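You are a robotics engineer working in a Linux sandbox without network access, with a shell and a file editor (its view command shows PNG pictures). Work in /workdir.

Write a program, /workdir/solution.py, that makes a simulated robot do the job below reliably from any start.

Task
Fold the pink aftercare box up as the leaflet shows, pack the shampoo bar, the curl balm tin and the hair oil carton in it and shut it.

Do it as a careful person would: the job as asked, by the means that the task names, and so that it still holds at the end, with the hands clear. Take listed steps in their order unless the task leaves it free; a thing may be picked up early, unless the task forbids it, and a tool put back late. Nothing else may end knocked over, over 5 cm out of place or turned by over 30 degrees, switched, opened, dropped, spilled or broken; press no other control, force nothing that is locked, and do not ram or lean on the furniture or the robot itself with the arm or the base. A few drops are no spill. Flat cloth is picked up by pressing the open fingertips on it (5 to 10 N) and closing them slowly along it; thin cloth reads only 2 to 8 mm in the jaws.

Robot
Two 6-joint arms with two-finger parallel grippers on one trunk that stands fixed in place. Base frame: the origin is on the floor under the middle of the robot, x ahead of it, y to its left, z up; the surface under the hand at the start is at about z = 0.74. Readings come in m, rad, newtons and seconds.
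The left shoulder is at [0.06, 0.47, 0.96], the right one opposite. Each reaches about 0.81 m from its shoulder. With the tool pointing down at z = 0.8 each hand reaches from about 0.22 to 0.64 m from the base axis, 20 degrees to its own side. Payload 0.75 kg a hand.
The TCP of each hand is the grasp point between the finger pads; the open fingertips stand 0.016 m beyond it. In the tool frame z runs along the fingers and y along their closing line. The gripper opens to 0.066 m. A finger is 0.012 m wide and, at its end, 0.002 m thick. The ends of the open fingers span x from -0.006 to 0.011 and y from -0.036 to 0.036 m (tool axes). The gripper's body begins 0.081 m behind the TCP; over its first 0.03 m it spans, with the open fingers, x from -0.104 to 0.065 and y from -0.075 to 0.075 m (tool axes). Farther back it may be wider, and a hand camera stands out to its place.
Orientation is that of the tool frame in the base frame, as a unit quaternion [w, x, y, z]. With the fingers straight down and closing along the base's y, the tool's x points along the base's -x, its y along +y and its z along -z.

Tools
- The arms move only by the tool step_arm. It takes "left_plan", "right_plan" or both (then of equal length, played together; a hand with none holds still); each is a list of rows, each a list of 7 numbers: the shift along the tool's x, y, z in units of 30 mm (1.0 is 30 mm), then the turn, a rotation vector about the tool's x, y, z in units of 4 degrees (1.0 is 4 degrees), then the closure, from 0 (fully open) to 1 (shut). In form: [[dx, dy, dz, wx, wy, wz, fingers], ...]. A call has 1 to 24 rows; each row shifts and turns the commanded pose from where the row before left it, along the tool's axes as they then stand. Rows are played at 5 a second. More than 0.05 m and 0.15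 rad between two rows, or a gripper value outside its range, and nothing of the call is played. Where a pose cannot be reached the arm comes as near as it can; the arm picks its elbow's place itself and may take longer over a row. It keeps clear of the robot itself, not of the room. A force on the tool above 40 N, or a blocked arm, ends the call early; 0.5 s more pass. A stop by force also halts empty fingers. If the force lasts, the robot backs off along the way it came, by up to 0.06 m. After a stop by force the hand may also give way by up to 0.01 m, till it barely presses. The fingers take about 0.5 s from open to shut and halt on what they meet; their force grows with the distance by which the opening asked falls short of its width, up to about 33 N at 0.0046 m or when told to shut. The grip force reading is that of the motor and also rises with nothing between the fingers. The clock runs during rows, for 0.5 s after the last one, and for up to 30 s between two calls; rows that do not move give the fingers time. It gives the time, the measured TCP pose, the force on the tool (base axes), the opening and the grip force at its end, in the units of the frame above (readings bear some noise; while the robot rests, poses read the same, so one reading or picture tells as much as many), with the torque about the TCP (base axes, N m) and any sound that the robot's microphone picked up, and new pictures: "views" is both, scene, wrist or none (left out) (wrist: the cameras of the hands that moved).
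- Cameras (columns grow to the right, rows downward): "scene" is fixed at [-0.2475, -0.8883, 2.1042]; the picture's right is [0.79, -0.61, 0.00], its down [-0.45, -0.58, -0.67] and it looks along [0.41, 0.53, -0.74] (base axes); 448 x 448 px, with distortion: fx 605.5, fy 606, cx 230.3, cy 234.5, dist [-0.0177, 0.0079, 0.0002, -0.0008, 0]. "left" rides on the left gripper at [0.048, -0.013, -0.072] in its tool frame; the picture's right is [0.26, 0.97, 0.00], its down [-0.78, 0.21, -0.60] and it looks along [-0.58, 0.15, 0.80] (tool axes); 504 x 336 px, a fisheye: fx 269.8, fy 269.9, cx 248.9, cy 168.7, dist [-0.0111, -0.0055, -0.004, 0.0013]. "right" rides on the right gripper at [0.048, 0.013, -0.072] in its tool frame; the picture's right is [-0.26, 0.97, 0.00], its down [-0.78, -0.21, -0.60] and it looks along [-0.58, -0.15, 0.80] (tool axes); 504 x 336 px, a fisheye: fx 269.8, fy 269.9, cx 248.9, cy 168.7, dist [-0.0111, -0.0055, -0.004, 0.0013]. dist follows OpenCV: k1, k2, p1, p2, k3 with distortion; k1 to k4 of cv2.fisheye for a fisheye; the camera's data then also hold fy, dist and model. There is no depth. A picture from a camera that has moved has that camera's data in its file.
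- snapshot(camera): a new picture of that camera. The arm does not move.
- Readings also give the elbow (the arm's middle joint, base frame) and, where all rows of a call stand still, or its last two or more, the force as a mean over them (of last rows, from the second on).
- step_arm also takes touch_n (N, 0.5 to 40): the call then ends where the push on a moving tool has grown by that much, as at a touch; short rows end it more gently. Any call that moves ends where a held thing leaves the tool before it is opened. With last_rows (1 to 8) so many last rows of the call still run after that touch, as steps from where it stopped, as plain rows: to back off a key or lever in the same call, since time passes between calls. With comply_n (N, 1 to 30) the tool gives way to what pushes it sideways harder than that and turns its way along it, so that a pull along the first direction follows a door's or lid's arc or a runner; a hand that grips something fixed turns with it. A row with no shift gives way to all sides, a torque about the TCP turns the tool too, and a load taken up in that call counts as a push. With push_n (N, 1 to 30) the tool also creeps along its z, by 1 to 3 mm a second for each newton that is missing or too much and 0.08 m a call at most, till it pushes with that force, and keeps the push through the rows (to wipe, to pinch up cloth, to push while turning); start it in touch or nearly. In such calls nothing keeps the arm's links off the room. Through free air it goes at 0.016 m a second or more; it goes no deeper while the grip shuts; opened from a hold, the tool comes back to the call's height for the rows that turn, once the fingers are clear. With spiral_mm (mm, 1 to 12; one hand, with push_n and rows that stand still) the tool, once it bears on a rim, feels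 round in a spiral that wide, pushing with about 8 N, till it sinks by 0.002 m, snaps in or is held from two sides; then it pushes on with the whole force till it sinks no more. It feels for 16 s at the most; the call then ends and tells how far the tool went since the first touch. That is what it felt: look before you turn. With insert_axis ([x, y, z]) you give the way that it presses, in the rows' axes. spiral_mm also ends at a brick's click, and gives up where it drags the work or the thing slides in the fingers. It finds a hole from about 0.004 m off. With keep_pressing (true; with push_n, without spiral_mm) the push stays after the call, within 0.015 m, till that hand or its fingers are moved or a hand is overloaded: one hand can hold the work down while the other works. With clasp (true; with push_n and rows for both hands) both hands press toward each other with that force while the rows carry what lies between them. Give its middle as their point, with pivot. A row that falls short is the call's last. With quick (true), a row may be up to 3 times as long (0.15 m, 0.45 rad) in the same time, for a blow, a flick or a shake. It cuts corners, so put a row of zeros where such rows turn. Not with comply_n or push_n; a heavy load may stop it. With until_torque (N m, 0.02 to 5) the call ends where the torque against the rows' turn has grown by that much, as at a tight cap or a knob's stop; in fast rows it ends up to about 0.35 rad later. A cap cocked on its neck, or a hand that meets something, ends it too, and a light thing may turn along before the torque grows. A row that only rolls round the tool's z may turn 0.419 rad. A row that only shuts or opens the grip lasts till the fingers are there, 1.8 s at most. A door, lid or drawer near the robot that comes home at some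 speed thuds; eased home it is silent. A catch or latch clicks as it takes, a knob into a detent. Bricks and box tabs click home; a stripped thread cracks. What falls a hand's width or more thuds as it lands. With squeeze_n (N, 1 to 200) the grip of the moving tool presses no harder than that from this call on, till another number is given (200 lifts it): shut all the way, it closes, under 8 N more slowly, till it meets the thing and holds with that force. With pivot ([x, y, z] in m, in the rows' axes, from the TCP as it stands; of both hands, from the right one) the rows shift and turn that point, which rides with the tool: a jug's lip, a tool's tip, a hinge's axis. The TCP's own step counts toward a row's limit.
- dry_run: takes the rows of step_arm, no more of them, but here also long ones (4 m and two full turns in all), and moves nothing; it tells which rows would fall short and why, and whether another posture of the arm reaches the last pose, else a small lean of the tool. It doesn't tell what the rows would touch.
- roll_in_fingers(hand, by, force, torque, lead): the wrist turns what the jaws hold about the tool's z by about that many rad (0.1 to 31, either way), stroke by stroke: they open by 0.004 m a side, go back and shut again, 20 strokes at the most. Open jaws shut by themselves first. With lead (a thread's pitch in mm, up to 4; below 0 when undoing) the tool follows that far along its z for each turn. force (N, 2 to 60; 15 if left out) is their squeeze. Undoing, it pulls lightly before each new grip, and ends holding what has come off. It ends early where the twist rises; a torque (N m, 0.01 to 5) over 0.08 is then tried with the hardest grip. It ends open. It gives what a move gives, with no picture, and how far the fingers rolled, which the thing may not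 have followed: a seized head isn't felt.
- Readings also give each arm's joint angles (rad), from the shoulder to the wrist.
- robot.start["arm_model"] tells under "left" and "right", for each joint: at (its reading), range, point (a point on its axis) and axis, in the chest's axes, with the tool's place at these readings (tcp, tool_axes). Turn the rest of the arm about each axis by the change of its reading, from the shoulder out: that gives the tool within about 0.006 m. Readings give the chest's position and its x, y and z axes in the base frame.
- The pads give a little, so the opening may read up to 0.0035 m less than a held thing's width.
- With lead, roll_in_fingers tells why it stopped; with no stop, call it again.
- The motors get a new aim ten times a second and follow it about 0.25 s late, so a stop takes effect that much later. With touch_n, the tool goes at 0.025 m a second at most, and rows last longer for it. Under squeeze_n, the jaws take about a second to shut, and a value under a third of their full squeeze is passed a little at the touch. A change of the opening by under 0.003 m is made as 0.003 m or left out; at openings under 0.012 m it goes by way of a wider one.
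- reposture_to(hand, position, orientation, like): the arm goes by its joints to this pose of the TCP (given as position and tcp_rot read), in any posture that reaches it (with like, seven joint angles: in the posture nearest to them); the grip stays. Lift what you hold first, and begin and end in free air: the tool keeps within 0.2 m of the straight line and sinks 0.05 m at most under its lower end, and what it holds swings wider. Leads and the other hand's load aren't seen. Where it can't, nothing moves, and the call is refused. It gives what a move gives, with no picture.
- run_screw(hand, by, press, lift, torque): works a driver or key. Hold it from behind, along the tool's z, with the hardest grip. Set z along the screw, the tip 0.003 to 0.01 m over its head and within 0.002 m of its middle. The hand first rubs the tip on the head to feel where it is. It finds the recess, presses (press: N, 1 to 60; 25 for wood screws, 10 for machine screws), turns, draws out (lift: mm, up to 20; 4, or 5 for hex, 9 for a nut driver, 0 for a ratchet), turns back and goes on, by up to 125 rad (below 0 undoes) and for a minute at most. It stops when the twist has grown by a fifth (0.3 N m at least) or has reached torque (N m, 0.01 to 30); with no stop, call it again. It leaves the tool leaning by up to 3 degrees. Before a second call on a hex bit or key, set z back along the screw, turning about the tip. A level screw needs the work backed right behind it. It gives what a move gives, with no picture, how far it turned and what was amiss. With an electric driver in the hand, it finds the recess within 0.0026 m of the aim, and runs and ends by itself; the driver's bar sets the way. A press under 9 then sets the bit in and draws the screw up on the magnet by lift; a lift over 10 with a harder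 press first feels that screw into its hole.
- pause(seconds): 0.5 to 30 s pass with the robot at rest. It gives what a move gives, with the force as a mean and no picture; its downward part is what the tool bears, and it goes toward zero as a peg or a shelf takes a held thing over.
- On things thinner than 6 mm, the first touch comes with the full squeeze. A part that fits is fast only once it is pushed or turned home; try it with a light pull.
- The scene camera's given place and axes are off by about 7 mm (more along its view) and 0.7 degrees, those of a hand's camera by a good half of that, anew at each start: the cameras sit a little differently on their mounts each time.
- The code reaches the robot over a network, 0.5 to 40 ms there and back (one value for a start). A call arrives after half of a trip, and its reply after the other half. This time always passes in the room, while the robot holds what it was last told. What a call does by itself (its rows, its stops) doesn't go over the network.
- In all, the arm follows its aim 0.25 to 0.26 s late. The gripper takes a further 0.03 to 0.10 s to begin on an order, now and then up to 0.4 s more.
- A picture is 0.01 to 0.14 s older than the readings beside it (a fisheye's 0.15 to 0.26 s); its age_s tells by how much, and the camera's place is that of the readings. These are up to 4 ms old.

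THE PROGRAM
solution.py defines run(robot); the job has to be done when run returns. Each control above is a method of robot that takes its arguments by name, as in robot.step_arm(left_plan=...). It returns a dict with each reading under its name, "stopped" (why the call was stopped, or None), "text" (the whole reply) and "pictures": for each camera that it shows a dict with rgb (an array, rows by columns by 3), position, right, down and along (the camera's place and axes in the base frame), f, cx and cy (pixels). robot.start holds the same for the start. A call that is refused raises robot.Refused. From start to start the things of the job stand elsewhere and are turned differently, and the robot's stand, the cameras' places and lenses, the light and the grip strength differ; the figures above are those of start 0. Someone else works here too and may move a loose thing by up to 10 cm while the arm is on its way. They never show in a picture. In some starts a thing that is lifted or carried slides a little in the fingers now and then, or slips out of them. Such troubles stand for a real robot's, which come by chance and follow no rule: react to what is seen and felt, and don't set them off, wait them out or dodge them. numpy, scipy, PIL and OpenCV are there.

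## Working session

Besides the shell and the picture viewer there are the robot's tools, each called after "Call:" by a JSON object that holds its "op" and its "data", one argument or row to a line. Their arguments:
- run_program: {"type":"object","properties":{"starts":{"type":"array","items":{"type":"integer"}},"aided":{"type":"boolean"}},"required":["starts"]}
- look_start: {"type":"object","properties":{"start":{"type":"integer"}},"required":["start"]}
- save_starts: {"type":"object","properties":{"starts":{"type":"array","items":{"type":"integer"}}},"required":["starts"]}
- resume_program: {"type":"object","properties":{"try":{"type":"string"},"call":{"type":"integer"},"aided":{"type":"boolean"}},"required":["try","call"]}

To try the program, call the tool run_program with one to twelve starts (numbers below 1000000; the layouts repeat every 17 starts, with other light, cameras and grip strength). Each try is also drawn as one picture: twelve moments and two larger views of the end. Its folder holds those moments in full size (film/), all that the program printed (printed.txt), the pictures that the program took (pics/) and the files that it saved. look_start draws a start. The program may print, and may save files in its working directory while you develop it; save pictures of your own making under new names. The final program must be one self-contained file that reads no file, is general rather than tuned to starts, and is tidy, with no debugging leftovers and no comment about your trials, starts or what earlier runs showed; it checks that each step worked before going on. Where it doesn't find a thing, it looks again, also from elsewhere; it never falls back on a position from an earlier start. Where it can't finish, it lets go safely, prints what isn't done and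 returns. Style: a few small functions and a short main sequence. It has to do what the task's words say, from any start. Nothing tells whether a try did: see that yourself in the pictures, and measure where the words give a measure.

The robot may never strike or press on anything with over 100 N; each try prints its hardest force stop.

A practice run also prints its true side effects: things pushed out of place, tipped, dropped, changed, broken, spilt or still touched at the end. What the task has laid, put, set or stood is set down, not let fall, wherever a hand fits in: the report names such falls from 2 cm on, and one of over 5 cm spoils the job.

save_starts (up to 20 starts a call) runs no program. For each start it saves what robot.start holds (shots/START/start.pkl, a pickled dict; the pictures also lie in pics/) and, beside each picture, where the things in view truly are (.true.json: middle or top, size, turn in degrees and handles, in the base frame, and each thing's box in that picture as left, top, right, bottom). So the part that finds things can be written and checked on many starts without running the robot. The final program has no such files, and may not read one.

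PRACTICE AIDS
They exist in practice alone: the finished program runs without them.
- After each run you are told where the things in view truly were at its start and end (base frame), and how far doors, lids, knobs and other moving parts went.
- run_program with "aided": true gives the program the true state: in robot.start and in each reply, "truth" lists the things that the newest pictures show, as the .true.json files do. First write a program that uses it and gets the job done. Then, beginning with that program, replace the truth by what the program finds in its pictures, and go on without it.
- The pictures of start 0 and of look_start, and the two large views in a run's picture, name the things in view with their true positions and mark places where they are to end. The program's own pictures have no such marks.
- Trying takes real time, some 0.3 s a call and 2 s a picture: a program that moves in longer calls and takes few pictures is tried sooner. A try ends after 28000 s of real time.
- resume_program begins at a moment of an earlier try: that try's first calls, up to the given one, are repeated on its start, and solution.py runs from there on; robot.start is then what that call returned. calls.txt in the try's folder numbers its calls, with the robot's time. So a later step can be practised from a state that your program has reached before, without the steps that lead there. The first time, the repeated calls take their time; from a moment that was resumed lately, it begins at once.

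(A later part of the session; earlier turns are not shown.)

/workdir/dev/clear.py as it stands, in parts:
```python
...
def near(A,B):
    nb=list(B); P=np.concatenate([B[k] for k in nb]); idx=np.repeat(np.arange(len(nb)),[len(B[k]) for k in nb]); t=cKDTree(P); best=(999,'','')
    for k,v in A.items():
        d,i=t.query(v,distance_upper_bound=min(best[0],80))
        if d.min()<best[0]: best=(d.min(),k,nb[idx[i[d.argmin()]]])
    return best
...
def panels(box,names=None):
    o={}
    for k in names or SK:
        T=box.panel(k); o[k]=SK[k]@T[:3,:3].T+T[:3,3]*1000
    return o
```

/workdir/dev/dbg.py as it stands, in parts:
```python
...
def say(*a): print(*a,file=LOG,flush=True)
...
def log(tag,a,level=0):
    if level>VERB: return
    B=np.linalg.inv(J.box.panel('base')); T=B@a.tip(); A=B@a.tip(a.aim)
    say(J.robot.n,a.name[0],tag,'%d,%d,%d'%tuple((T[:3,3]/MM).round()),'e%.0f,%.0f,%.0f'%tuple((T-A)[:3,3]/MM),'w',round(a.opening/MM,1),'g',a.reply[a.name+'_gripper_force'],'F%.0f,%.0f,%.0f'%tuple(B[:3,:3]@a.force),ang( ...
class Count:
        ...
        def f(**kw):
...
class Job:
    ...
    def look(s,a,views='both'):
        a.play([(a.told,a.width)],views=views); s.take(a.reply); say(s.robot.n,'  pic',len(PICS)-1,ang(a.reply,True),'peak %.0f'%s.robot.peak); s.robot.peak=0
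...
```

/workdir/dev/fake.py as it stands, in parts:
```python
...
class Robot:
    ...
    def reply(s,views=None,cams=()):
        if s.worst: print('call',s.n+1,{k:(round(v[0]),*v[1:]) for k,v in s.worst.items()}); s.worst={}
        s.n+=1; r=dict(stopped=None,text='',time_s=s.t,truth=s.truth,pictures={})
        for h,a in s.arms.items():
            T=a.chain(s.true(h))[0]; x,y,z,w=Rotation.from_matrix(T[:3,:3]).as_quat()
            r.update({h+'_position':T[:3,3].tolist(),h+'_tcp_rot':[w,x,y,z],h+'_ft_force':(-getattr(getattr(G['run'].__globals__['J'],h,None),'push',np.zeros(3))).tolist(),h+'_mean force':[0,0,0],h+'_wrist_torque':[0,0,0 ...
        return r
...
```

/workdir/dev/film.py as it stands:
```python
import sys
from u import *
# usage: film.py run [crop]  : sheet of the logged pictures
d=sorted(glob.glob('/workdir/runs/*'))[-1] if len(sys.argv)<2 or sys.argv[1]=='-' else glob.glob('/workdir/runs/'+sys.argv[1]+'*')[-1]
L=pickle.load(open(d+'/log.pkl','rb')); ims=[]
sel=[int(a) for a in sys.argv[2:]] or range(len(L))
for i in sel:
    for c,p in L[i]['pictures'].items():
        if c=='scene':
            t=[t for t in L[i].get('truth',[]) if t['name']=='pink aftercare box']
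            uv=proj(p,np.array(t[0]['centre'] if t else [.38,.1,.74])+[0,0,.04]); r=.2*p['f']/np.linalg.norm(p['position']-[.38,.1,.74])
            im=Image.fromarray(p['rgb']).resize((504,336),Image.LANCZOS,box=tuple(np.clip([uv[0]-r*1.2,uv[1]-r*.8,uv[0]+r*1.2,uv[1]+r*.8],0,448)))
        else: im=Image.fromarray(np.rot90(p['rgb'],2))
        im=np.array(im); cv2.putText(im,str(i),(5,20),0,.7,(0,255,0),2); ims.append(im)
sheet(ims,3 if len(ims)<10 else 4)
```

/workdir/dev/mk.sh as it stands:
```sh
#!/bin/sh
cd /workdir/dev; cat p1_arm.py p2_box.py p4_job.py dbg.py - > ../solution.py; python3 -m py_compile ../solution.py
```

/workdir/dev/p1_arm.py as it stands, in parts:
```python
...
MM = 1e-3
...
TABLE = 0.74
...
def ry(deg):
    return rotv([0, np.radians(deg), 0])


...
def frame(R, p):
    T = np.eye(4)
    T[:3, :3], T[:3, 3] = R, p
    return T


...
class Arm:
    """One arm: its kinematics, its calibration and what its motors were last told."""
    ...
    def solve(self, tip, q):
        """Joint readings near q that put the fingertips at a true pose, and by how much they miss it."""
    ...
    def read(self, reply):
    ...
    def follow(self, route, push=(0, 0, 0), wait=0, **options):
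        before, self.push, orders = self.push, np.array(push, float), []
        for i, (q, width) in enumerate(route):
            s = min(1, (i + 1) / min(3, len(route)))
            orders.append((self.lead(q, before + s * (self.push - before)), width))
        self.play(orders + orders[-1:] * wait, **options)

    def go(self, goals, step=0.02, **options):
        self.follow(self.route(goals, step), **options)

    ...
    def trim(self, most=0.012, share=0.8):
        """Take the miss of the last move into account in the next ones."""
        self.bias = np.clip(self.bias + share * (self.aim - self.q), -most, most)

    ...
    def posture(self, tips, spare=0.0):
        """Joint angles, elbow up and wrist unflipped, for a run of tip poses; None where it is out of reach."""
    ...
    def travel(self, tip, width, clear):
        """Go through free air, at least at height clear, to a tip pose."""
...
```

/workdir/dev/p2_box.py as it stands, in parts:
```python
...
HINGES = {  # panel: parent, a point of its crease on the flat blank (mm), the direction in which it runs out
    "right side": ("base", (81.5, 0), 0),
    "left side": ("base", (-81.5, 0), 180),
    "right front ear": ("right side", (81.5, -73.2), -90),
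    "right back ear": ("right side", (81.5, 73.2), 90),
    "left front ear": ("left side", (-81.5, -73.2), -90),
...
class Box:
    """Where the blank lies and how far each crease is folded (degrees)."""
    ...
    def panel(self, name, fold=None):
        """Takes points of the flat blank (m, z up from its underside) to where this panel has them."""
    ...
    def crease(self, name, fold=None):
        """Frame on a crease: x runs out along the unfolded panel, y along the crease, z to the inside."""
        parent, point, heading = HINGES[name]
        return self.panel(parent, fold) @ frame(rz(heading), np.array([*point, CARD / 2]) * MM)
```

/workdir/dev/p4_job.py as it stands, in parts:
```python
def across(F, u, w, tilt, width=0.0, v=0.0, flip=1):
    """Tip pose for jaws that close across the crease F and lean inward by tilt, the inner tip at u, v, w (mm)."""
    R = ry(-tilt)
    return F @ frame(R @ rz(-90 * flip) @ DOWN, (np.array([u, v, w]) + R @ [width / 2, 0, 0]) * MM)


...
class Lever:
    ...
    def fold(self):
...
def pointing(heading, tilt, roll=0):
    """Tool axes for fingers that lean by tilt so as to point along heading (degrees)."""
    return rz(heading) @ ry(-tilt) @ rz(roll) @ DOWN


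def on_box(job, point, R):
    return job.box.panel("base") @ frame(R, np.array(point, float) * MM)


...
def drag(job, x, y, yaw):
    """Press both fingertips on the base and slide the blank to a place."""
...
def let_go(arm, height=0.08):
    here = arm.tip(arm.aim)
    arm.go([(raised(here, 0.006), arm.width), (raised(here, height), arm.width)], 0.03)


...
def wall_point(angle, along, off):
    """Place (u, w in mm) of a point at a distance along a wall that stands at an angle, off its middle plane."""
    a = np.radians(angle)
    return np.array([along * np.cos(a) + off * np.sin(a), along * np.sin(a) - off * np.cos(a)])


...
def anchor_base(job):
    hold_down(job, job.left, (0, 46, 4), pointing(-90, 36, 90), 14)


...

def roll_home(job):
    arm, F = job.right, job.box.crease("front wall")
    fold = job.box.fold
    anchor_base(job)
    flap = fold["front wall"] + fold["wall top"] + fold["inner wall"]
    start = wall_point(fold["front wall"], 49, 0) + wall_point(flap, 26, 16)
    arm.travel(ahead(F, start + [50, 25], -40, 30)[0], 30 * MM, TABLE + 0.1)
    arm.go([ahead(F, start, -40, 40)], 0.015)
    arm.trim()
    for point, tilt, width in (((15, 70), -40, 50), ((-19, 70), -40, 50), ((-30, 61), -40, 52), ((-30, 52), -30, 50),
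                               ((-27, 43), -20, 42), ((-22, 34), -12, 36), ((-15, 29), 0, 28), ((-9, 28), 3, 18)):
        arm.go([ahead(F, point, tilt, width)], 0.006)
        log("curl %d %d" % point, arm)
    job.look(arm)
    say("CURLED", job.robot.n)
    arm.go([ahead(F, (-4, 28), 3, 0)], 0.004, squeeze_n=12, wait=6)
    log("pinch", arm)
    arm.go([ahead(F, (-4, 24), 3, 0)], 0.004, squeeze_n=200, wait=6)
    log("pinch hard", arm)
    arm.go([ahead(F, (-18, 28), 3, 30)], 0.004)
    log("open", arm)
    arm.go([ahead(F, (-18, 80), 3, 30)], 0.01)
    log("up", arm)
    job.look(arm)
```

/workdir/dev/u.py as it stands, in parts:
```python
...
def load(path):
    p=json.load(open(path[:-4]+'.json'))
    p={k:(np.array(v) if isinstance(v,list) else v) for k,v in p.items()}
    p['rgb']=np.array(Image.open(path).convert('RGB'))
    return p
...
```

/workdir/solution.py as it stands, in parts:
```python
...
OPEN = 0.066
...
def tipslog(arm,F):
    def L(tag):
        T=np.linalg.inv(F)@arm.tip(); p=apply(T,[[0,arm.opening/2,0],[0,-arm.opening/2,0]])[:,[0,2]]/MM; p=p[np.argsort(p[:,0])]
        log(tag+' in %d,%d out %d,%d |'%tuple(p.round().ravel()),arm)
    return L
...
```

```bash
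cd /workdir/dev && ./lg
```

```text
346 r go -27 17 in -28,20 out 4,20 | 0,-65,21 e-0,1,3 w 31.9 g 1.2 F-3,-5,4 (345 84 0 y-4 t0) rsi:90 lsi:90 rfe:90 rbe:82 lfe:90 lbe:82 fw:88 wt:97 iw:50
347 r go -20 17 in -23,19 out 1,19 | 0,-66,21 e-0,2,2 w 23.9 g 2.8 F4,10,-2 (345 84 0 y-4 t0) iw:58
348 r go -14 20 in -20,20 out 1,19 | -1,-67,21 e-1,3,-0 w 20.7 g 8.3 F5,13,-8 (345 84 1 y-4 t0) iw:62
349 r go -8 23 in -19,23 out 1,23 | -2,-68,24 e-2,5,-0 w 19.9 g 8.0 F3,10,-8 (345 84 1 y-4 t1)
350 r pinch in -18,24 out 1,24 | -2,-68,25 e-2,5,1 w 19.5 g 10.1 F2,8,-9 (344 83 2 y-4 t1)
351   pic 0 (344 83 2 y-4 t1) rsi:90 lsi:90 rfe:90 rbe:82 lfe:90 lbe:82 fw:89 wt:96 iw:63 bw:1 peak 20
352 r down 8 in -18,22 out 2,22 | -2,-68,23 e-3,4,-1 w 19.5 g 10.1 F2,8,8 (344 83 0 y-4 t0) bw:0
353 r down 16 in -18,21 out 2,21 | -2,-68,23 e-3,4,-2 w 19.5 g 9.6 F-2,2,16 (344 83 0 y-4 t0)
354 r down 22 in -18,21 out 2,21 | -2,-67,23 e-3,4,-2 w 19.5 g 9.8 F1,6,21 (344 83 0 y-4 t0)
355 r down 28 in -18,21 out 2,20 | -2,-67,22 e-3,4,-2 w 19.7 g 10.6 F-1,2,24 (344 83 0 y-4 t0)
356 r harder in -18,21 out 2,20 | -2,-67,22 e-3,4,-2 w 19.5 g 15.9 F0,3,24 (344 83 0 y-4 t0)
357 r ease in -18,21 out 2,21 | -2,-67,22 e-3,4,-2 w 19.5 g 15.3 F1,3,-0 (344 83 0 y-4 t0) iw:64
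358 r go -16 22 in -20,21 out 5,21 | -2,-68,22 e-3,3,-1 w 24.9 g 1.9 F1,2,-1 (344 83 0 y-4 t0) iw:61
359 r go -16 70 in -16,68 out 8,68 | 1,-71,69 e-0,0,-2 w 24.4 g 0.1 F1,2,-3 (344 83 0 y-4 t0) rsi:85 lsi:87 rfe:85 lfe:86 fw:58 wt:60 iw:38
360   pic 1 (344 83 0 y-4 t0) rsi:85 lsi:87 rfe:85 rbe:82 lfe:86 lbe:82 fw:58 wt:60 iw:38 peak 24
```

```bash
cd /workdir/dev
cat > srch.py <<'E'
# helpers for pose searches
import sys,pickle,numpy as np,runpy,itertools
sys.path.insert(0,'/workdir/dev'); import clear
src=''.join(open('/workdir/dev/'+f).read() for f in('p1_arm.py','p2_box.py','p4_job.py')); exec(src)
class R0:
    def __init__(s,n=7): s.start=pickle.load(open(f'/workdir/shots/{n}/start.pkl','rb'))
rb=R0(); LA,RA=Arm(rb,'left'),Arm(rb,'right')
class JJ: pass
job=JJ()
def setbox(x,y,yaw=0,**f):
    job.box=Box(x,y,yaw)
    for k,v in f.items():
        for n in HINGES:
            if n.replace(' ','_')==k or k=='ears' and n.endswith('ear') or k=='sides' and n.endswith('side') or k=='wings' and n.endswith('wing'): job.box.fold[n]=v
    return job.box
def hand(arm,T,w):
    q=arm.posture([T],.05)
    return None if q is None else (clear.hand(arm,q[0],w),q[0])
def body(H): return {k:v for k,v in H.items() if k[0]!='f' or k=='fore'}
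def xmin(H): return min(v[:,0].min() for k,v in H.items() if k!='fore')
E
cat > /tmp/s1.py <<'E'
exec(open('/workdir/dev/srch.py').read())
box=setbox(.345,.08,0,sides=90,ears=90,front_wall=90,wall_top=60,inner_wall=120); F=box.crease('front wall'); P=clear.panels(box)
Rs=[]
for x,lean,flip in itertools.product((-55,55),(-20,0,20),(-1,1)):
    T=across(F,-8.4,24,0,10,x,flip); T=frame(box.panel('base')[:3,:3]@ry(lean)@box.panel('base')[:3,:3].T@T[:3,:3],T[:3,3])
    h=hand(RA,T,.01)
    if h: Rs.append(((x,lean,flip),h[0])); print(x,lean,flip,'xmin',xmin(h[0]).round(),h[1].round(2))
res=[]
for x,head,tilt,roll in itertools.product((-58,58),(-130,-90,-50),(20,35),(0,90,180,270)):
    h=hand(LA,on_box(job,(x,-73,55),pointing(head,tilt,roll)),0)
    if not h: continue
    dp=clear.near(body(h[0]),P)[0]
    for k,H in Rs:
        if k[0]*x<0: res.append((round(clear.near(h[0],H)[0]),k,(x,head,tilt,roll),round(dp),round(xmin(h[0])),round(xmin(H))))
res.sort(reverse=True)
for r in res[:40]: print(r)
E
python3 /tmp/s1.py
```

```text
-55 -20 -1 xmin 181.0 [ 1.25  0.77  1.38 -0.42  0.92  1.49]
-55 -20 1 xmin 136.0 [ 1.26  0.77  1.39 -0.42  0.91 -1.63]
-55 0 -1 xmin 228.0 [1.12 0.84 1.2  0.   1.1  1.11]
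-55 0 1 xmin 175.0 [ 1.13  0.83  1.22 -0.    1.09 -2.01]
-55 20 -1 xmin 261.0 [1.   1.01 0.91 0.3  1.42 0.92]
-55 20 1 xmin 227.0 [ 1.01  0.99  0.95  0.3   1.41 -2.21]
55 -20 -1 xmin 291.0 [ 1.06  0.92  1.08 -0.36  1.    1.23]
55 -20 1 xmin 246.0 [ 1.07  0.91  1.1  -0.37  0.98 -1.89]
55 0 -1 xmin 338.0 [0.95 1.1  0.68 0.   1.36 0.95]
55 0 1 xmin 285.0 [ 0.96  1.07  0.73 -0.    1.33 -2.19]
(70, (-55, -20, 1), (58, -130, 35, 180), 63, 366, 136)
(68, (-55, -20, 1), (58, -130, 35, 270), 47, 352, 136)
(66, (-55, -20, 1), (58, -130, 35, 0), 43, 363, 136)
(65, (-55, -20, 1), (58, -130, 35, 90), 50, 373, 136)
(47, (-55, -20, 1), (58, -130, 20, 180), 999, 350, 136)
(46, (-55, -20, 1), (58, -130, 20, 90), 72, 357, 136)
(42, (-55, -20, 1), (58, -130, 20, 0), 64, 345, 136)
(41, (-55, 0, 1), (58, -130, 35, 0), 43, 363, 175)
(40, (55, 0, -1), (-58, -50, 35, 90), 47, 158, 338)
(40, (55, 0, -1), (-58, -50, 35, 0), 43, 156, 338)
(40, (-55, 0, 1), (58, -130, 35, 270), 47, 352, 175)
(39, (55, 0, -1), (-58, -50, 35, 270), 50, 138, 338)
(39, (-55, 0, 1), (58, -130, 35, 90), 50, 373, 175)
(35, (55, 0, -1), (-58, -50, 35, 180), 63, 152, 338)
(35, (-55, 0, 1), (58, -130, 35, 180), 63, 366, 175)
(31, (-55, -20, -1), (58, -130, 35, 180), 63, 366, 181)
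(27, (55, 0, -1), (-58, -50, 20, 90), 71, 191, 338)
(26, (-55, -20, -1), (58, -130, 35, 90), 50, 373, 181)
(26, (-55, -20, -1), (58, -130, 35, 0), 43, 363, 181)
(25, (-55, -20, 1), (58, -90, 35, 90), 41, 341, 136)
(24, (-55, -20, 1), (58, -90, 20, 90), 70, 341, 136)
(22, (-55, 0, 1), (58, -130, 20, 0), 64, 345, 175)
(20, (55, 0, -1), (-58, -50, 20, 180), 999, 171, 338)
(20, (-55, 0, 1), (58, -130, 20, 180), 999, 350, 175)
(20, (-55, -20, -1), (58, -90, 35, 90), 41, 341, 181)
(20, (-55, -20, -1), (58, -130, 35, 270), 47, 352, 181)
(18, (-55, -20, 1), (58, -90, 35, 180), 36, 328, 136)
(18, (-55, -20, 1), (58, -90, 35, 0), 39, 328, 136)
(17, (55, 0, -1), (-58, -50, 20, 270), 72, 156, 338)
(17, (-55, 0, 1), (58, -130, 20, 90), 72, 357, 175)
(17, (-55, -20, 1), (58, -90, 35, 270), 41, 288, 136)
(17, (-55, -20, -1), (58, -90, 35, 180), 36, 328, 181)
(16, (-55, -20, 1), (58, -90, 20, 180), 73, 328, 136)
(16, (-55, -20, 1), (58, -90, 20, 0), 63, 328, 136)
(15, (-55, -20, -1), (58, -130, 20, 180), 999, 350, 181)
(12, (-55, -20, 1), (58, -90, 20, 270), 70, 288, 136)
(11, (55, 0, -1), (-58, -50, 20, 0), 64, 187, 338)
(11, (-55, -20, -1), (58, -90, 35, 0), 39, 328, 181)
(10, (55, -20, -1), (-58, -50, 35, 180), 63, 152, 291)
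(10, (-55, 20, 1), (58, -130, 35, 180), 63, 366, 227)
```

```bash
cd /workdir/dev && cat > /tmp/s1.py <<'E'
exec(open('/workdir/dev/srch.py').read())
box=setbox(.36,.08,0,sides=88,ears=86,front_wall=90,wall_top=45,inner_wall=45); F=box.crease('front wall')
P=clear.panels(box,[k for k in clear.SK if 'lid' not in k and k!='back wall'])
Rs=[]
for p,t,w in(((-32,72),-15,58),((-35,52),-9,52),((-31,34),-3,40),((-8.4,22),0,10)):
    h=hand(RA,across(F,*p,t,w,-50,1),w*MM); Rs.append(h[0]); print(h[1].round(2),xmin(h[0]))
res=[]
for (x,y),head,tilt,roll in itertools.product(((30,20),(10,20),(30,40),(0,40)),(-130,-110,-90),(15,25,35),(0,90,180,270)):
    h=hand(LA,on_box(job,(x,y,4),pointing(head,tilt,roll)),0)
    if not h: continue
    dp=clear.near(h[0],P)
    if dp[0]<14: continue
    res.append((round(min(clear.near(h[0],H)[0] for H in Rs)),(x,y,head,tilt,roll),round(dp[0]),dp[1:],h[1].round(1)))
res.sort(key=lambda r:-min(r[0],2*r[2]))
for r in res[:14]: print(r)
box.fold.update({'wall top':60,'inner wall':120})
for x,head,tilt,roll in itertools.product((60,),(-150,-130,-115),(25,35),(0,90,180)):
    h=hand(LA,on_box(job,(x,-73,55),pointing(head,tilt,roll)),0)
    if h: print((head,tilt,roll),clear.near(h[0],Rs[-1]),h[1].round(2))
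E
python3 /tmp/s1.py
```

```text
[ 1.04  0.65  1.44  0.18  0.83 -2.21] 194.59997712437084
[ 1.07  0.74  1.31  0.09  0.95 -2.12] 194.59484345576448
[ 1.09  0.83  1.18  0.03  1.08 -2.06] 194.59845491063436
[ 1.09  0.86  1.16 -0.    1.12 -2.05] 194.59922281362705
(19, (30, 20, -90, 15, 180), 17, ('f-', 'right back ear'), array([0.8, 0.7, 1.6, 0.3, 0.7, 2.1]))
(15, (30, 20, -110, 15, 180), 15, ('f-', 'right side'), array([0.7, 0.7, 1.6, 0.3, 0.8, 1.7]))
(9, (30, 20, -110, 15, 90), 15, ('f+', 'right back ear'), array([0.7, 0.7, 1.5, 0.3, 0.8, 0.2]))
(9, (10, 20, -90, 25, 0), 14, ('f+', 'right back ear'), array([ 0.7,  0.6,  1.8,  0.7,  0.5, -1.4]))
(4, (10, 20, -90, 15, 180), 19, ('f-', 'right back ear'), array([0.8, 0.6, 1.7, 0.3, 0.6, 2.1]))
(3, (10, 20, -130, 15, 180), 20, ('f+', 'right back ear'), array([0.8, 0.7, 1.5, 0.3, 0.9, 1.4]))
(3, (10, 20, -90, 15, 90), 17, ('f+', 'right back ear'), array([0.8, 0.7, 1.7, 0.3, 0.6, 0.5]))
(1, (30, 20, -110, 15, 0), 17, ('f+', 'right side'), array([ 0.7,  0.7,  1.5,  0.3,  0.8, -1.4]))
(1, (30, 20, -90, 15, 0), 24, ('f+', 'right back ear'), array([ 0.8,  0.7,  1.6,  0.3,  0.7, -1. ]))
(1, (10, 20, -110, 15, 90), 20, ('f+', 'right back ear'), array([0.8, 0.7, 1.6, 0.4, 0.8, 0.2]))
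(1, (10, 20, -110, 15, 180), 25, ('f+', 'right back ear'), array([0.8, 0.7, 1.6, 0.4, 0.7, 1.7]))
(1, (10, 20, -110, 25, 0), 14, ('eye', 'right back ear'), array([ 0.7,  0.7,  1.7,  0.6,  0.7, -1.7]))
(1, (10, 20, -90, 15, 0), 26, ('f+', 'right back ear'), array([ 0.8,  0.7,  1.7,  0.3,  0.6, -1. ]))
(1, (10, 20, -90, 15, 270), 19, ('f-', 'right back ear'), array([ 0.8,  0.6,  1.7,  0.3,  0.6, -2.6]))
(-130, 25, 0) (np.float64(27.26114520313376), 'f-', 'eye') [ 0.76  1.    0.83  0.45  1.3  -1.63]
(-130, 25, 90) (np.float64(22.509802155701127), 'eye', 'eye') [ 0.75  1.02  0.8   0.45  1.32 -0.06]
(-130, 25, 180) (np.float64(24.60969949852481), 'eye', 'eye') [0.75 1.01 0.84 0.45 1.3  1.5 ]
(-130, 35, 0) (np.float64(37.91799059972941), 'f-', 'eye') [ 0.7   1.03  0.85  0.63  1.32 -1.75]
(-130, 35, 90) (np.float64(37.1781486115774), 'eye', 'eye') [ 0.7   1.05  0.82  0.63  1.33 -0.17]
(-130, 35, 180) (np.float64(34.23463158528847), 'eye', 'eye') [0.69 1.03 0.85 0.64 1.32 1.38]
(-115, 25, 0) (np.float64(17.62531715909977), 'rail', 'wrist') [ 0.77  0.9   1.04  0.46  1.1  -1.43]
(-115, 25, 90) (np.float64(9.065798446637766), 'eye', 'eye') [0.76 0.91 1.02 0.46 1.11 0.13]
(-115, 25, 180) (np.float64(19.97857493654533), 'rail', 'eye') [0.76 0.9  1.06 0.47 1.09 1.69]
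(-115, 35, 0) (np.float64(27.981410728847028), 'rail', 'eye') [ 0.71  0.89  1.12  0.69  1.06 -1.62]
(-115, 35, 90) (np.float64(22.79406432692353), 'eye', 'eye') [ 0.7   0.91  1.1   0.68  1.07 -0.05]
(-115, 35, 180) (np.float64(30.621146597190133), 'rail', 'rail') [0.7  0.89 1.13 0.69 1.05 1.5 ]
```

```bash
cd /workdir/dev && cat > /tmp/s1.py <<'E'
exec(open('/workdir/dev/srch.py').read())
box=setbox(.36,.08,0,sides=88,ears=86,front_wall=90,wall_top=45,inner_wall=45); F=box.crease('front wall')
P=clear.panels(box,[k for k in clear.SK if 'lid' not in k and k!='back wall'])
for xr,flip in((-50,1),(0,-1),(-50,-1),(50,-1)):
  Rs=[]
  for p,t,w in(((-32,72),-15,58),((-35,52),-9,52),((-31,34),-3,40),((-8.4,22),0,10)):
    h=hand(RA,across(F,*p,t,w,xr,flip),w*MM)
    if h: Rs.append(h[0])
  res=[]
  for (x,y),head,tilt,roll in itertools.product(((0,46),(0,60),(0,68)),(-90,),(25,30,36),(0,90,180,270)):
    h=hand(LA,on_box(job,(x,y,4),pointing(head,tilt,roll)),0)
    if not h: continue
    dp=clear.near(h[0],P)
    res.append((round(min(clear.near(h[0],H)[0] for H in Rs)),(x,y,head,tilt,roll),round(dp[0]),dp[1:],h[1].round(1)))
  res.sort(key=lambda r:-min(r[0],4*r[2]))
  print(xr,flip,len(Rs))
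  for r in res[:6]: print(r)
E
python3 /tmp/s1.py
```

```text
-50 1 4
(61, (0, 68, -90, 36, 90), 9, ('f-', 'right back ear'), array([ 0.6,  0.6,  2.1,  1.3,  0.5, -0.6]))
(61, (0, 68, -90, 36, 270), 9, ('f+', 'left back ear'), array([0.6, 0.6, 2.1, 1.4, 0.5, 2.5]))
(53, (0, 60, -90, 36, 90), 8, ('f-', 'right back ear'), array([ 0.6,  0.6,  2. ,  1.3,  0.5, -0.6]))
(53, (0, 60, -90, 36, 270), 8, ('f+', 'left back ear'), array([0.6, 0.6, 2.1, 1.4, 0.5, 2.5]))
(38, (0, 68, -90, 25, 90), 8, ('f-', 'right back ear'), array([ 0.7,  0.6,  2. ,  0.8,  0.5, -0.1]))
(48, (0, 68, -90, 25, 180), 8, ('f-', 'right back ear'), array([0.6, 0.5, 2. , 0.8, 0.5, 1.5]))
0 -1 4
(61, (0, 68, -90, 36, 90), 9, ('f-', 'right back ear'), array([ 0.6,  0.6,  2.1,  1.3,  0.5, -0.6]))
(61, (0, 68, -90, 36, 270), 9, ('f+', 'left back ear'), array([0.6, 0.6, 2.1, 1.4, 0.5, 2.5]))
(53, (0, 60, -90, 36, 90), 8, ('f-', 'right back ear'), array([ 0.6,  0.6,  2. ,  1.3,  0.5, -0.6]))
(53, (0, 60, -90, 36, 270), 8, ('f+', 'left back ear'), array([0.6, 0.6, 2.1, 1.4, 0.5, 2.5]))
(38, (0, 68, -90, 25, 90), 8, ('f-', 'right back ear'), array([ 0.7,  0.6,  2. ,  0.8,  0.5, -0.1]))
(48, (0, 68, -90, 25, 180), 8, ('f-', 'right back ear'), array([0.6, 0.5, 2. , 0.8, 0.5, 1.5]))
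-50 -1 4
(61, (0, 68, -90, 36, 90), 9, ('f-', 'right back ear'), array([ 0.6,  0.6,  2.1,  1.3,  0.5, -0.6]))
(61, (0, 68, -90, 36, 270), 9, ('f+', 'left back ear'), array([0.6, 0.6, 2.1, 1.4, 0.5, 2.5]))
(53, (0, 60, -90, 36, 90), 8, ('f-', 'right back ear'), array([ 0.6,  0.6,  2. ,  1.3,  0.5, -0.6]))
(53, (0, 60, -90, 36, 270), 8, ('f+', 'left back ear'), array([0.6, 0.6, 2.1, 1.4, 0.5, 2.5]))
(38, (0, 68, -90, 25, 90), 8, ('f-', 'right back ear'), array([ 0.7,  0.6,  2. ,  0.8,  0.5, -0.1]))
(48, (0, 68, -90, 25, 180), 8, ('f-', 'right back ear'), array([0.6, 0.5, 2. , 0.8, 0.5, 1.5]))
50 -1 4
(61, (0, 68, -90, 36, 90), 9, ('f-', 'right back ear'), array([ 0.6,  0.6,  2.1,  1.3,  0.5, -0.6]))
(61, (0, 68, -90, 36, 270), 9, ('f+', 'left back ear'), array([0.6, 0.6, 2.1, 1.4, 0.5, 2.5]))
(53, (0, 60, -90, 36, 90), 8, ('f-', 'right back ear'), array([ 0.6,  0.6,  2. ,  1.3,  0.5, -0.6]))
(53, (0, 60, -90, 36, 270), 8, ('f+', 'left back ear'), array([0.6, 0.6, 2.1, 1.4, 0.5, 2.5]))
(38, (0, 68, -90, 25, 90), 8, ('f-', 'right back ear'), array([ 0.7,  0.6,  2. ,  0.8,  0.5, -0.1]))
(48, (0, 68, -90, 25, 180), 8, ('f-', 'right back ear'), array([0.6, 0.5, 2. , 0.8, 0.5, 1.5]))
```

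```bash
cd /workdir/dev && python3 - <<'E'
s=open('p4_job.py').read()
a=s.index('def roll_home')
s=s[:a]+'''CURL = (  # inner fingertip (u, w), tilt, opening, push (u, w)
    ((20, 86), -30, 50, (-1, 0)), ((-14, 89), -25, 56, (-2, -1)), ((-25, 81), -20, 58, (-1, -3)),
    ((-32, 72), -15, 58, (0, -4)), ((-35, 62), -12, 56, (1, -4)), ((-35, 52), -9, 52, (1, -4)),
    ((-34, 42), -6, 46, (1, -4)), ((-31, 32), -3, 40, (1, -3)), ((-26, 24), 0, 31, (1, -2)),
    ((-18, 21), 0, 21, (0, -1)), ((-11, 21), 0, 13, (0, -1)))


def roll_home(job):
    arm, F = job.right, job.box.crease("front wall")
    L = tipslog(arm, F)

    def goal(point, tilt, width):
        return across(F, *point, tilt, width, -50, 1), width * MM

    fold = job.box.fold
    anchor_base(job)
    flap = fold["front wall"] + fold["wall top"] + fold["inner wall"]
    start = wall_point(fold["front wall"], 49, 0) + wall_point(flap, 40, 16)
    arm.travel(*goal(start + [50, 25], -35, 30), TABLE + 0.1)
    arm.go([goal(start, -35, 40)], 0.015)
    arm.trim()
    for point, tilt, width, push in CURL:
        arm.go([goal(point, tilt, width)], 0.005, push=F[:3, :3] @ [push[0], 0, push[1]])
        L("curl %d %d" % point)
    arm.follow([(arm.solve(goal((-8.4, 20), 0, 10)[0], arm.aim)[0], 0)], (0, 0, -8), wait=5, squeeze_n=10)
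    L("pinch")
    say("PINCHED", job.robot.n)
    let_go(job.left, 0.085)
    R = pointing(-130, 35, 90)
    job.left.go([(on_box(job, point, R), 0) for point in ((60, 0, 90), (60, -73, 80))], 0.025)
    job.left.trim()
    job.left.go([(on_box(job, (60, -73, 64), R), 0)], 0.01)
    job.left.trim()
    job.left.go([(on_box(job, (60, -73, 55), R), 0)], 0.004)
    log("ridge", job.left)
    say("RIDGE", job.robot.n)
    for newtons in (10, 18, 26):
        job.left.follow([(job.left.aim, 0)], (0, 0, -newtons), wait=3)
        log("press", job.left)
    job.look(job.left)
    job.left.go([(on_box(job, point, R), 0) for point in ((60, -73, 62), (60, -73, 80), (60, 40, 110))], 0.025)
    arm.go([goal((-16, 22), 0, 25)], 0.004, squeeze_n=200)
    L("open")
    arm.go([goal((-16, 80), 0, 25)], 0.012)
    L("up")
    job.look(arm)
'''
open('p4_job.py','w').write(s)
E
cat ltag.txt >> dbg.py
(cat <<'E'
N0=319
def run(robot):
    job=Job(robot)
    roll_home(job)
E
) | ./mk.sh; python3 fake.py 7 '((0.345,0.083,-4),{"right side":85,"left side":85,"left front ear":82,"left back ear":82,"right front ear":82,"right back ear":82,"front wall":44,"wall top":17})'
```

```text
Traceback (most recent call last):
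  File "/workdir/dev/fake.py", line 69, in <module>
    G['run'](r); print('ok',r.n,'calls',round(r.t),'s')
    ~~~~~~~~^^^
  File "/workdir/solution.py", line 623, in run
    roll_home(job)
    ~~~~~~~~~^^^^^
  File "/workdir/solution.py", line 538, in roll_home
    arm.travel(*goal(start + [50, 25], -35, 30), TABLE + 0.1)
    ~~~~~~~~~~^^^^^^^^^^^^^^^^^^^^^^^^^^^^^^^^^^^^^^^^^^^^^^^
  File "/workdir/solution.py", line 230, in travel
    raise Mishap("the %s hand does not reach" % self.name)
<run_path>.Mishap: the right hand does not reach
```

```bash
cd /workdir/dev && cat > /tmp/s1.py <<'E'
exec(open('/workdir/dev/srch.py').read())
for b in((.345,.083,-4),(.36,.08,0)):
  box=setbox(*b); F=box.crease('front wall')
  for flip in(1,-1):
    for p,t,w in(((110,110),-35,30),((110,110),-25,30),((110,110),-15,30),((55,82),-35,40),((55,82),-25,40),((20,86),-30,50),((20,86),-20,50),((-14,89),-25,56),((-25,81),-20,58),((-8.4,22),0,10)):
        q=RA.posture([across(F,*p,t,w,-50,flip)]); print(flip,p,t,None if q is None else q[0].round(2))
print(RA.range)
E
python3 /tmp/s1.py
```

```text
1 (110, 110) -35 None
1 (110, 110) -25 [ 0.9   0.2   2.11  0.5   0.52 -2.57]
1 (110, 110) -15 [ 0.95  0.24  1.98  0.21  0.71 -2.26]
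1 (55, 82) -35 None
1 (55, 82) -25 [ 0.97  0.38  1.96  0.48  0.47 -2.49]
1 (20, 86) -30 [ 0.99  0.43  1.91  0.64  0.42 -2.62]
1 (20, 86) -20 [ 1.03  0.46  1.77  0.27  0.62 -2.24]
1 (-14, 89) -25 [ 1.05  0.5   1.71  0.36  0.56 -2.29]
1 (-25, 81) -20 [ 1.07  0.57  1.59  0.23  0.68 -2.16]
1 (-8.4, 22) 0 [ 1.13  0.85  1.18 -0.    1.11 -1.94]
-1 (110, 110) -35 [0.83 0.2  2.21 1.03 0.43 0.01]
-1 (110, 110) -25 [0.88 0.21 2.09 0.5  0.53 0.55]
-1 (110, 110) -15 [0.94 0.25 1.96 0.21 0.72 0.86]
-1 (55, 82) -35 [0.92 0.38 2.06 1.09 0.37 0.01]
-1 (55, 82) -25 [0.96 0.38 1.94 0.49 0.49 0.63]
-1 (20, 86) -30 [0.98 0.44 1.89 0.64 0.43 0.51]
-1 (20, 86) -20 [1.02 0.46 1.75 0.27 0.63 0.89]
-1 (-14, 89) -25 [1.03 0.51 1.69 0.36 0.57 0.83]
-1 (-25, 81) -20 [1.06 0.58 1.58 0.23 0.69 0.97]
-1 (-8.4, 22) 0 [1.12 0.86 1.16 0.   1.12 1.19]
1 (110, 110) -35 None
1 (110, 110) -25 [ 0.81  0.25  2.04  0.54  0.6  -2.74]
1 (110, 110) -15 [ 0.87  0.28  1.92  0.24  0.76 -2.43]
1 (55, 82) -35 None
1 (55, 82) -25 [ 0.9   0.41  1.9   0.53  0.55 -2.66]
1 (20, 86) -30 [ 0.92  0.46  1.85  0.68  0.5  -2.77]
1 (20, 86) -20 [ 0.97  0.48  1.72  0.32  0.67 -2.4 ]
1 (-14, 89) -25 [ 0.98  0.53  1.67  0.42  0.62 -2.46]
1 (-25, 81) -20 [ 1.02  0.59  1.56  0.28  0.72 -2.31]
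1 (-8.4, 22) 0 [ 1.09  0.86  1.16 -0.    1.12 -2.05]
-1 (110, 110) -35 [ 0.73  0.25  2.12  0.97  0.54 -0.07]
-1 (110, 110) -25 [0.8  0.26 2.02 0.54 0.61 0.39]
-1 (110, 110) -15 [0.86 0.29 1.9  0.25 0.77 0.69]
-1 (55, 82) -35 [ 0.83  0.41  1.99  1.02  0.47 -0.04]
-1 (55, 82) -25 [0.88 0.42 1.88 0.53 0.56 0.47]
-1 (20, 86) -30 [0.91 0.47 1.83 0.68 0.51 0.36]
-1 (20, 86) -20 [0.95 0.49 1.7  0.32 0.68 0.73]
-1 (-14, 89) -25 [0.97 0.54 1.65 0.42 0.63 0.67]
-1 (-25, 81) -20 [1.   0.6  1.54 0.28 0.73 0.82]
-1 (-8.4, 22) 0 [1.08 0.88 1.13 0.   1.13 1.08]
[[-3.05433  3.05433]
 [-1.81514  1.22173]
 [ 0.03491  3.10669]
 [-3.05433  3.05433]
 [-1.8326   2.19911]
 [-3.05433  3.05433]]
```

```bash
cd /workdir/dev && sed -i 's/((20, 86), -30, 50/((20, 86), -22, 54/; s/((-14, 89), -25, 56/((-14, 89), -22, 56/; s/goal(start + \[50, 25\], -35, 30)/goal(start + [40, 25], -22, 30)/; s/arm.go(\[goal(start, -35, 40)\], 0.015)/arm.go([goal(start + [12, 0], -22, 40)], 0.015)/' p4_job.py
(cat <<'E'
N0=319
def run(robot):
    job=Job(robot)
    roll_home(job)
E
) | ./mk.sh; python3 fake.py 7 '((0.345,0.083,-4),{"right side":85,"left side":85,"left front ear":82,"left back ear":82,"right front ear":82,"right back ear":82,"front wall":44,"wall top":17})'
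```

```text
call 327 {'right x': (161,)}
call 328 {'right x': (161,)}
call 329 {'right x': (162,)}
call 330 {'right x': (163,)}
call 331 {'right x': (168,)}
call 332 {'right x': (169,)}
call 333 {'right x': (170,)}
call 334 {'right x': (170,)}
call 335 {'right x': (172,)}
call 336 {'right x': (173,)}
call 337 {'right x': (173,)}
call 338 {'right x': (173,), 'hands': (33, 'rail', 'rail')}
call 339 {'right x': (174,)}
call 340 {'right x': (173,)}
call 341 {'right x': (173,)}
call 350 {'hands': (19, 'rail', 'eye')}
call 351 {'right x': (173,)}
call 352 {'right x': (173,)}
call 353 {'right x': (173,)}
ok 353 calls 49 s
```

```bash
cd /workdir/dev && sed -i 's/((60, -73, 62), (60, -73, 80), (60, 40, 110))/((60, -73, 62), (60, -73, 80), (75, 10, 90))/' p4_job.py
(cat <<'E'
N0=305
def run(robot):
    job=Job(robot); a=job.left; b=job.right
    b.travel(frame(pointing(30,10),[.27,-.36,.9]),OPEN,.9)
    if len(str(robot))<0 or 'Robot object' not in str(robot) or hasattr(robot,'worst')==False: drag(job,.368,.075,0); job.look(a)
    say('DRAGGED',job.robot.n)
    roll_home(job)
E
) | sed 's/if len(str.*==False:/if "fake" not in os.getcwd():/' | ./mk.sh; python3 fake.py 7 '((0.372,0.083,0),{"right side":85,"left side":85,"left front ear":82,"left back ear":82,"right front ear":82,"right back ear":82,"front wall":44,"wall top":17})'; tail -8 ../solution.py
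```

```text
call 326 {'hands': (33, 'rail', 'rail')}
call 338 {'hands': (18, 'rail', 'eye')}
ok 341 calls 53 s
    return L
N0=305
def run(robot):
    job=Job(robot); a=job.left; b=job.right
    b.travel(frame(pointing(30,10),[.27,-.36,.9]),OPEN,.9)
    if "fake" not in os.getcwd(): drag(job,.368,.075,0); job.look(a)
    say('DRAGGED',job.robot.n)
    roll_home(job)
```

Call:
{"op": "resume_program", "data": {
  "try": "037_start7",
  "call": 305,
  "aided": true
}}

```text
start 7: the program ran to its end; ended at 559 s after 52 calls; force stops 0; side effects: none; picture: runs/042_start7/film.png
truly, at the start (base frame, m): pink aftercare box middle [0.379, 0.065, 0.741], turned 5.0 degrees; shampoo bar middle [0.49, -0.268, 0.754], turned 107.0 degrees; pink aftercare box inside top [0.379, 0.067, 0.743], turned 5.0 degrees; curl balm tin middle [0.414, -0.286, 0.754], turned 95.0 degrees; hair oil carton middle [0.343, -0.302, 0.754], turned 100.0 degrees; pink aftercare box left side middle [0.273, 0.056, 0.741], turned to -0.0 degrees (shut 90.0, open 0.0); pink aftercare box back wall middle [0.37, 0.166, 0.741], turned to -0.0 degrees (shut 90.0, open 0.0); pink aftercare box left back ear middle [0.265, 0.156, 0.741], turned to 0.0 degrees (shut 90.0, open 0.0); pink aftercare box front wall middle [0.388, -0.036, 0.741], turned to -0.0 degrees (shut 90.0, open 0.0); pink aftercare box right side middle [0.485, 0.075, 0.741], turned to -0.0 degrees (shut 90.0, open 0.0); pink aftercare box left front ear middle [0.283, -0.046, 0.741], turned to -0.0 degrees (shut 90.0, open 0.0); pink aftercare box wall top middle [0.391, -0.064, 0.741], turned to -0.0 degrees (shut 90.0, open 0.0); pink aftercare box right back ear middle [0.476, 0.175, 0.741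], turned to 0.0 degrees (shut 90.0, open 0.0); goods tray middle [0.417, -0.285, 0.745], turned 103.0 degrees; pink aftercare box inner wall middle [0.393, -0.091, 0.741], turned to 0.0 degrees (shut 90.0, open 0.0); pink aftercare box right front ear middle [0.494, -0.028, 0.741], turned to -0.0 degrees (shut 90.0, open 0.0)
truly, at the end (base frame, m): pink aftercare box middle [0.372, 0.08, 0.741], turned -1.0 degrees; shampoo bar middle [0.49, -0.268, 0.754], turned 107.0 degrees; pink aftercare box inside top [0.372, 0.082, 0.743], turned -1.0 degrees; curl balm tin middle [0.414, -0.286, 0.754], turned 95.0 degrees; hair oil carton middle [0.343, -0.302, 0.754], turned 100.0 degrees; pink aftercare box wall top middle [0.37, 0.007, 0.791], turned to 80.3 degrees (shut 90.0, open 0.0); pink aftercare box right side middle [0.454, 0.078, 0.766], turned to 88.9 degrees (shut 90.0, open 0.0); pink aftercare box inner wall middle [0.37, 0.011, 0.767], turned to 98.8 degrees (shut 90.0, open 0.0); pink aftercare box front wall middle [0.37, 0.003, 0.766], turned to 89.5 degrees (shut 90.0, open 0.0); pink aftercare box right back ear middle [0.428, 0.156, 0.766], turned to 82.5 degrees (shut 90.0, open 0.0); pink aftercare box left side middle [0.29, 0.082, 0.766], turned to 88.9 degrees (shut 90.0, open 0.0); pink aftercare box right front ear middle [0.423, 0.006, 0.767], turned to 89.6 degrees (shut 90.0, open 0.0); pink aftercare box back wall middle [0.374, 0.181, 0.741], turned to -0.0 degrees (shut 90.0, open 0.0); pink aftercare box left back ear middle [0.319, 0.159, 0.766], turned to 81.8 degrees (shut 90.0, open 0.0); pink aftercare box right lid wing middle [0.472, 0.278, 0.742], turned to 0.5 degrees (shut 90.0, open 0.0); box leaflet middle [0.681, 0.088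, 0.873], turned -79.0 degrees
truly, parts that move: pink aftercare box left side turns from 90 (shut) to 0 (open) degrees: -0 at the start, -0 to 88.9 on the way, 88.9 at the end; pink aftercare box back wall turns from 90 (shut) to 0 (open) degrees: -0 at the start, -0 to -0 on the way, -0 at the end; pink aftercare box left back ear turns from 90 (shut) to 0 (open) degrees: 0 at the start, 0 to 82.2 on the way, 81.8 at the end; pink aftercare box front wall turns from 90 (shut) to 0 (open) degrees: -0 at the start, -0.2 to 92.6 on the way, 89.5 at the end; pink aftercare box right side turns from 90 (shut) to 0 (open) degrees: -0 at the start, -0 to 88.9 on the way, 88.9 at the end; pink aftercare box left front ear turns from 90 (shut) to 0 (open) degrees: -0 at the start, -0 to 107.9 on the way, 89.6 at the end; pink aftercare box wall top turns from 90 (shut) to 0 (open) degrees: -0 at the start, -0 to 81.9 on the way, 80.3 at the end; pink aftercare box right back ear turns from 90 (shut) to 0 (open) degrees: 0 at the start, 0 to 82.9 on the way, 82.5 at the end
```

```bash
cd /workdir/dev && ./lg
```

```text
318 l slid -22,-83,3 e8,8,0 w 49.1 g 0.0 F-3,6,8 (380 89 0 y-1 t0) rsi:80 lsi:82 rfe:81 rbe:82 lfe:80 lbe:82 fw:45 wt:17 iw:7
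319 l slid -26,-87,3 e11,11,0 w 49.0 g 0.1 F-1,6,8 (376 85 0 y-1 t0)
320 l slid -31,-92,3 e10,9,0 w 49.1 g 0.1 F-1,6,9 (372 80 0 y-2 t0)
323   pic 0 (372 81 1 y-2 t0) rsi:80 lsi:82 rfe:81 rbe:82 lfe:80 lbe:82 fw:44 wt:17 iw:7 peak 16
DRAGGED 323
330 l holds 2,46,3 e2,0,-1 w 0.0 g 25.3 F-5,3,17 (372 81 0 y-2 t0)
334 r curl 20 86 in 20,86 out 69,66 | -48,-121,78 e2,1,0 w 53.1 g 0.0 F-3,-6,1 (372 80 0 y-2 t0) lsi:81 rfe:84 lfe:85 fw:68 wt:20
335 r curl -14 89 in -14,86 out 38,65 | -51,-89,77 e-1,-0,-3 w 56.0 g 0.1 F-3,-8,1 (372 80 0 y-2 t0) rfe:90 lfe:90 fw:88 wt:23 iw:9
336 r curl -25 81 in -25,78 out 30,58 | -50,-79,69 e-0,-0,-3 w 59.2 g 0.4 F-4,-7,3 (372 80 0 y-2 t0) rfe:95 lfe:95 fw:91 wt:33 iw:14
337 r curl -32 72 in -31,69 out 26,54 | -50,-74,63 e-0,-1,-3 w 59.2 g 0.4 F-3,-6,6 (372 80 0 y-2 t0) rfe:98 lfe:99 wt:41 iw:22
338 r curl -35 62 in -34,60 out 21,48 | -50,-70,55 e-0,-1,-2 w 56.4 g 0.2 F-4,-6,6 (372 80 0 y-2 t0) lfe:97 wt:42 iw:39
339 r curl -35 52 in -34,52 out 18,43 | -50,-68,49 e-0,-1,-0 w 52.6 g 0.5 F-3,-5,6 (372 80 0 y-2 t0) rsi:82 lsi:82 rfe:96 lfe:96 wt:44 iw:53
340 r curl -34 42 in -33,42 out 12,37 | -49,-66,41 e1,-0,-0 w 45.8 g 0.0 F-4,-6,8 (372 80 0 y-2 t0) rsi:83 lsi:83 rfe:94 lfe:94 wt:41 iw:75
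341 r curl -31 32 in -33,33 out 6,31 | -49,-63,34 e1,2,1 w 39.2 g 0.9 F-3,-5,8 (372 80 0 y-2 t0) rfe:92 lfe:92 wt:40 iw:89
342 r curl -26 24 in -29,28 out 3,28 | -49,-64,30 e1,2,4 w 31.9 g 1.2 F-2,-3,7 (372 80 0 y-2 t0) rsi:85 lsi:85 rfe:89 lfe:89 fw:88 wt:41 iw:98
343 r curl -18 21 in -22,26 out 1,26 | -49,-66,28 e1,3,5 w 23.2 g 12.4 F-1,-2,11 (372 80 0 y-2 t0) rsi:86 lsi:86 rfe:91 lfe:91 fw:90 iw:109
344 r curl -11 21 in -15,25 out 2,25 | -48,-70,26 e2,2,4 w 16.7 g 16.6 F-2,-1,10 (372 80 0 y-2 t0) rsi:87 lsi:87 rfe:90 lfe:90 wt:47 iw:115
345 r pinch in -8,17 out 1,17 | -48,-73,19 e2,0,-3 w 9.7 g 8.2 F-1,0,10 (373 80 0 y-2 t0) wt:56 iw:121
PINCHED 345
349 l ridge 59,-73,56 e-1,-0,1 w 0.0 g 25.0 F2,-1,1 (372 80 1 y-2 t0) rsi:88 lsi:88 wt:61 iw:119
RIDGE 349
350 l press 59,-73,54 e-1,-0,-1 w 0.0 g 25.2 F-7,5,15 (372 80 1 y-2 t0) wt:62 iw:118
351 KEY heard click, click
351 TEXT heard: click, click
351 l press 59,-73,52 e-1,0,-3 w 0.0 g 25.5 F2,-1,21 (372 80 1 y-2 t0) wt:80 iw:100
352 l press 59,-73,52 e-1,0,-3 w 0.0 g 24.6 F-10,6,28 (372 80 1 y-2 t0)
353   pic 1 (372 80 1 y-1 t0) rsi:89 lsi:89 rfe:90 rbe:82 lfe:90 lbe:82 fw:90 wt:81 iw:99 peak 31
355 r open in -13,13 out 12,14 | -52,-74,15 e-0,-3,-8 w 24.9 g 0.0 F-0,1,-4 (372 80 0 y-1 t0) wt:80
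356 r up in -15,77 out 10,77 | -50,-72,78 e1,-1,-3 w 24.9 g 0.1 F0,1,-3 (372 80 0 y-1 t0)
357   pic 2 (372 80 0 y-1 t0) rsi:89 lsi:89 rfe:90 rbe:82 lbe:82 fw:90 wt:80 iw:99 peak 11
```

```bash
cd /workdir/dev
mkdir -p bak; cp p1_arm.py p2_box.py p4_job.py dbg.py bak/; python3 film.py - 1 2
```

```text
(no output)
```

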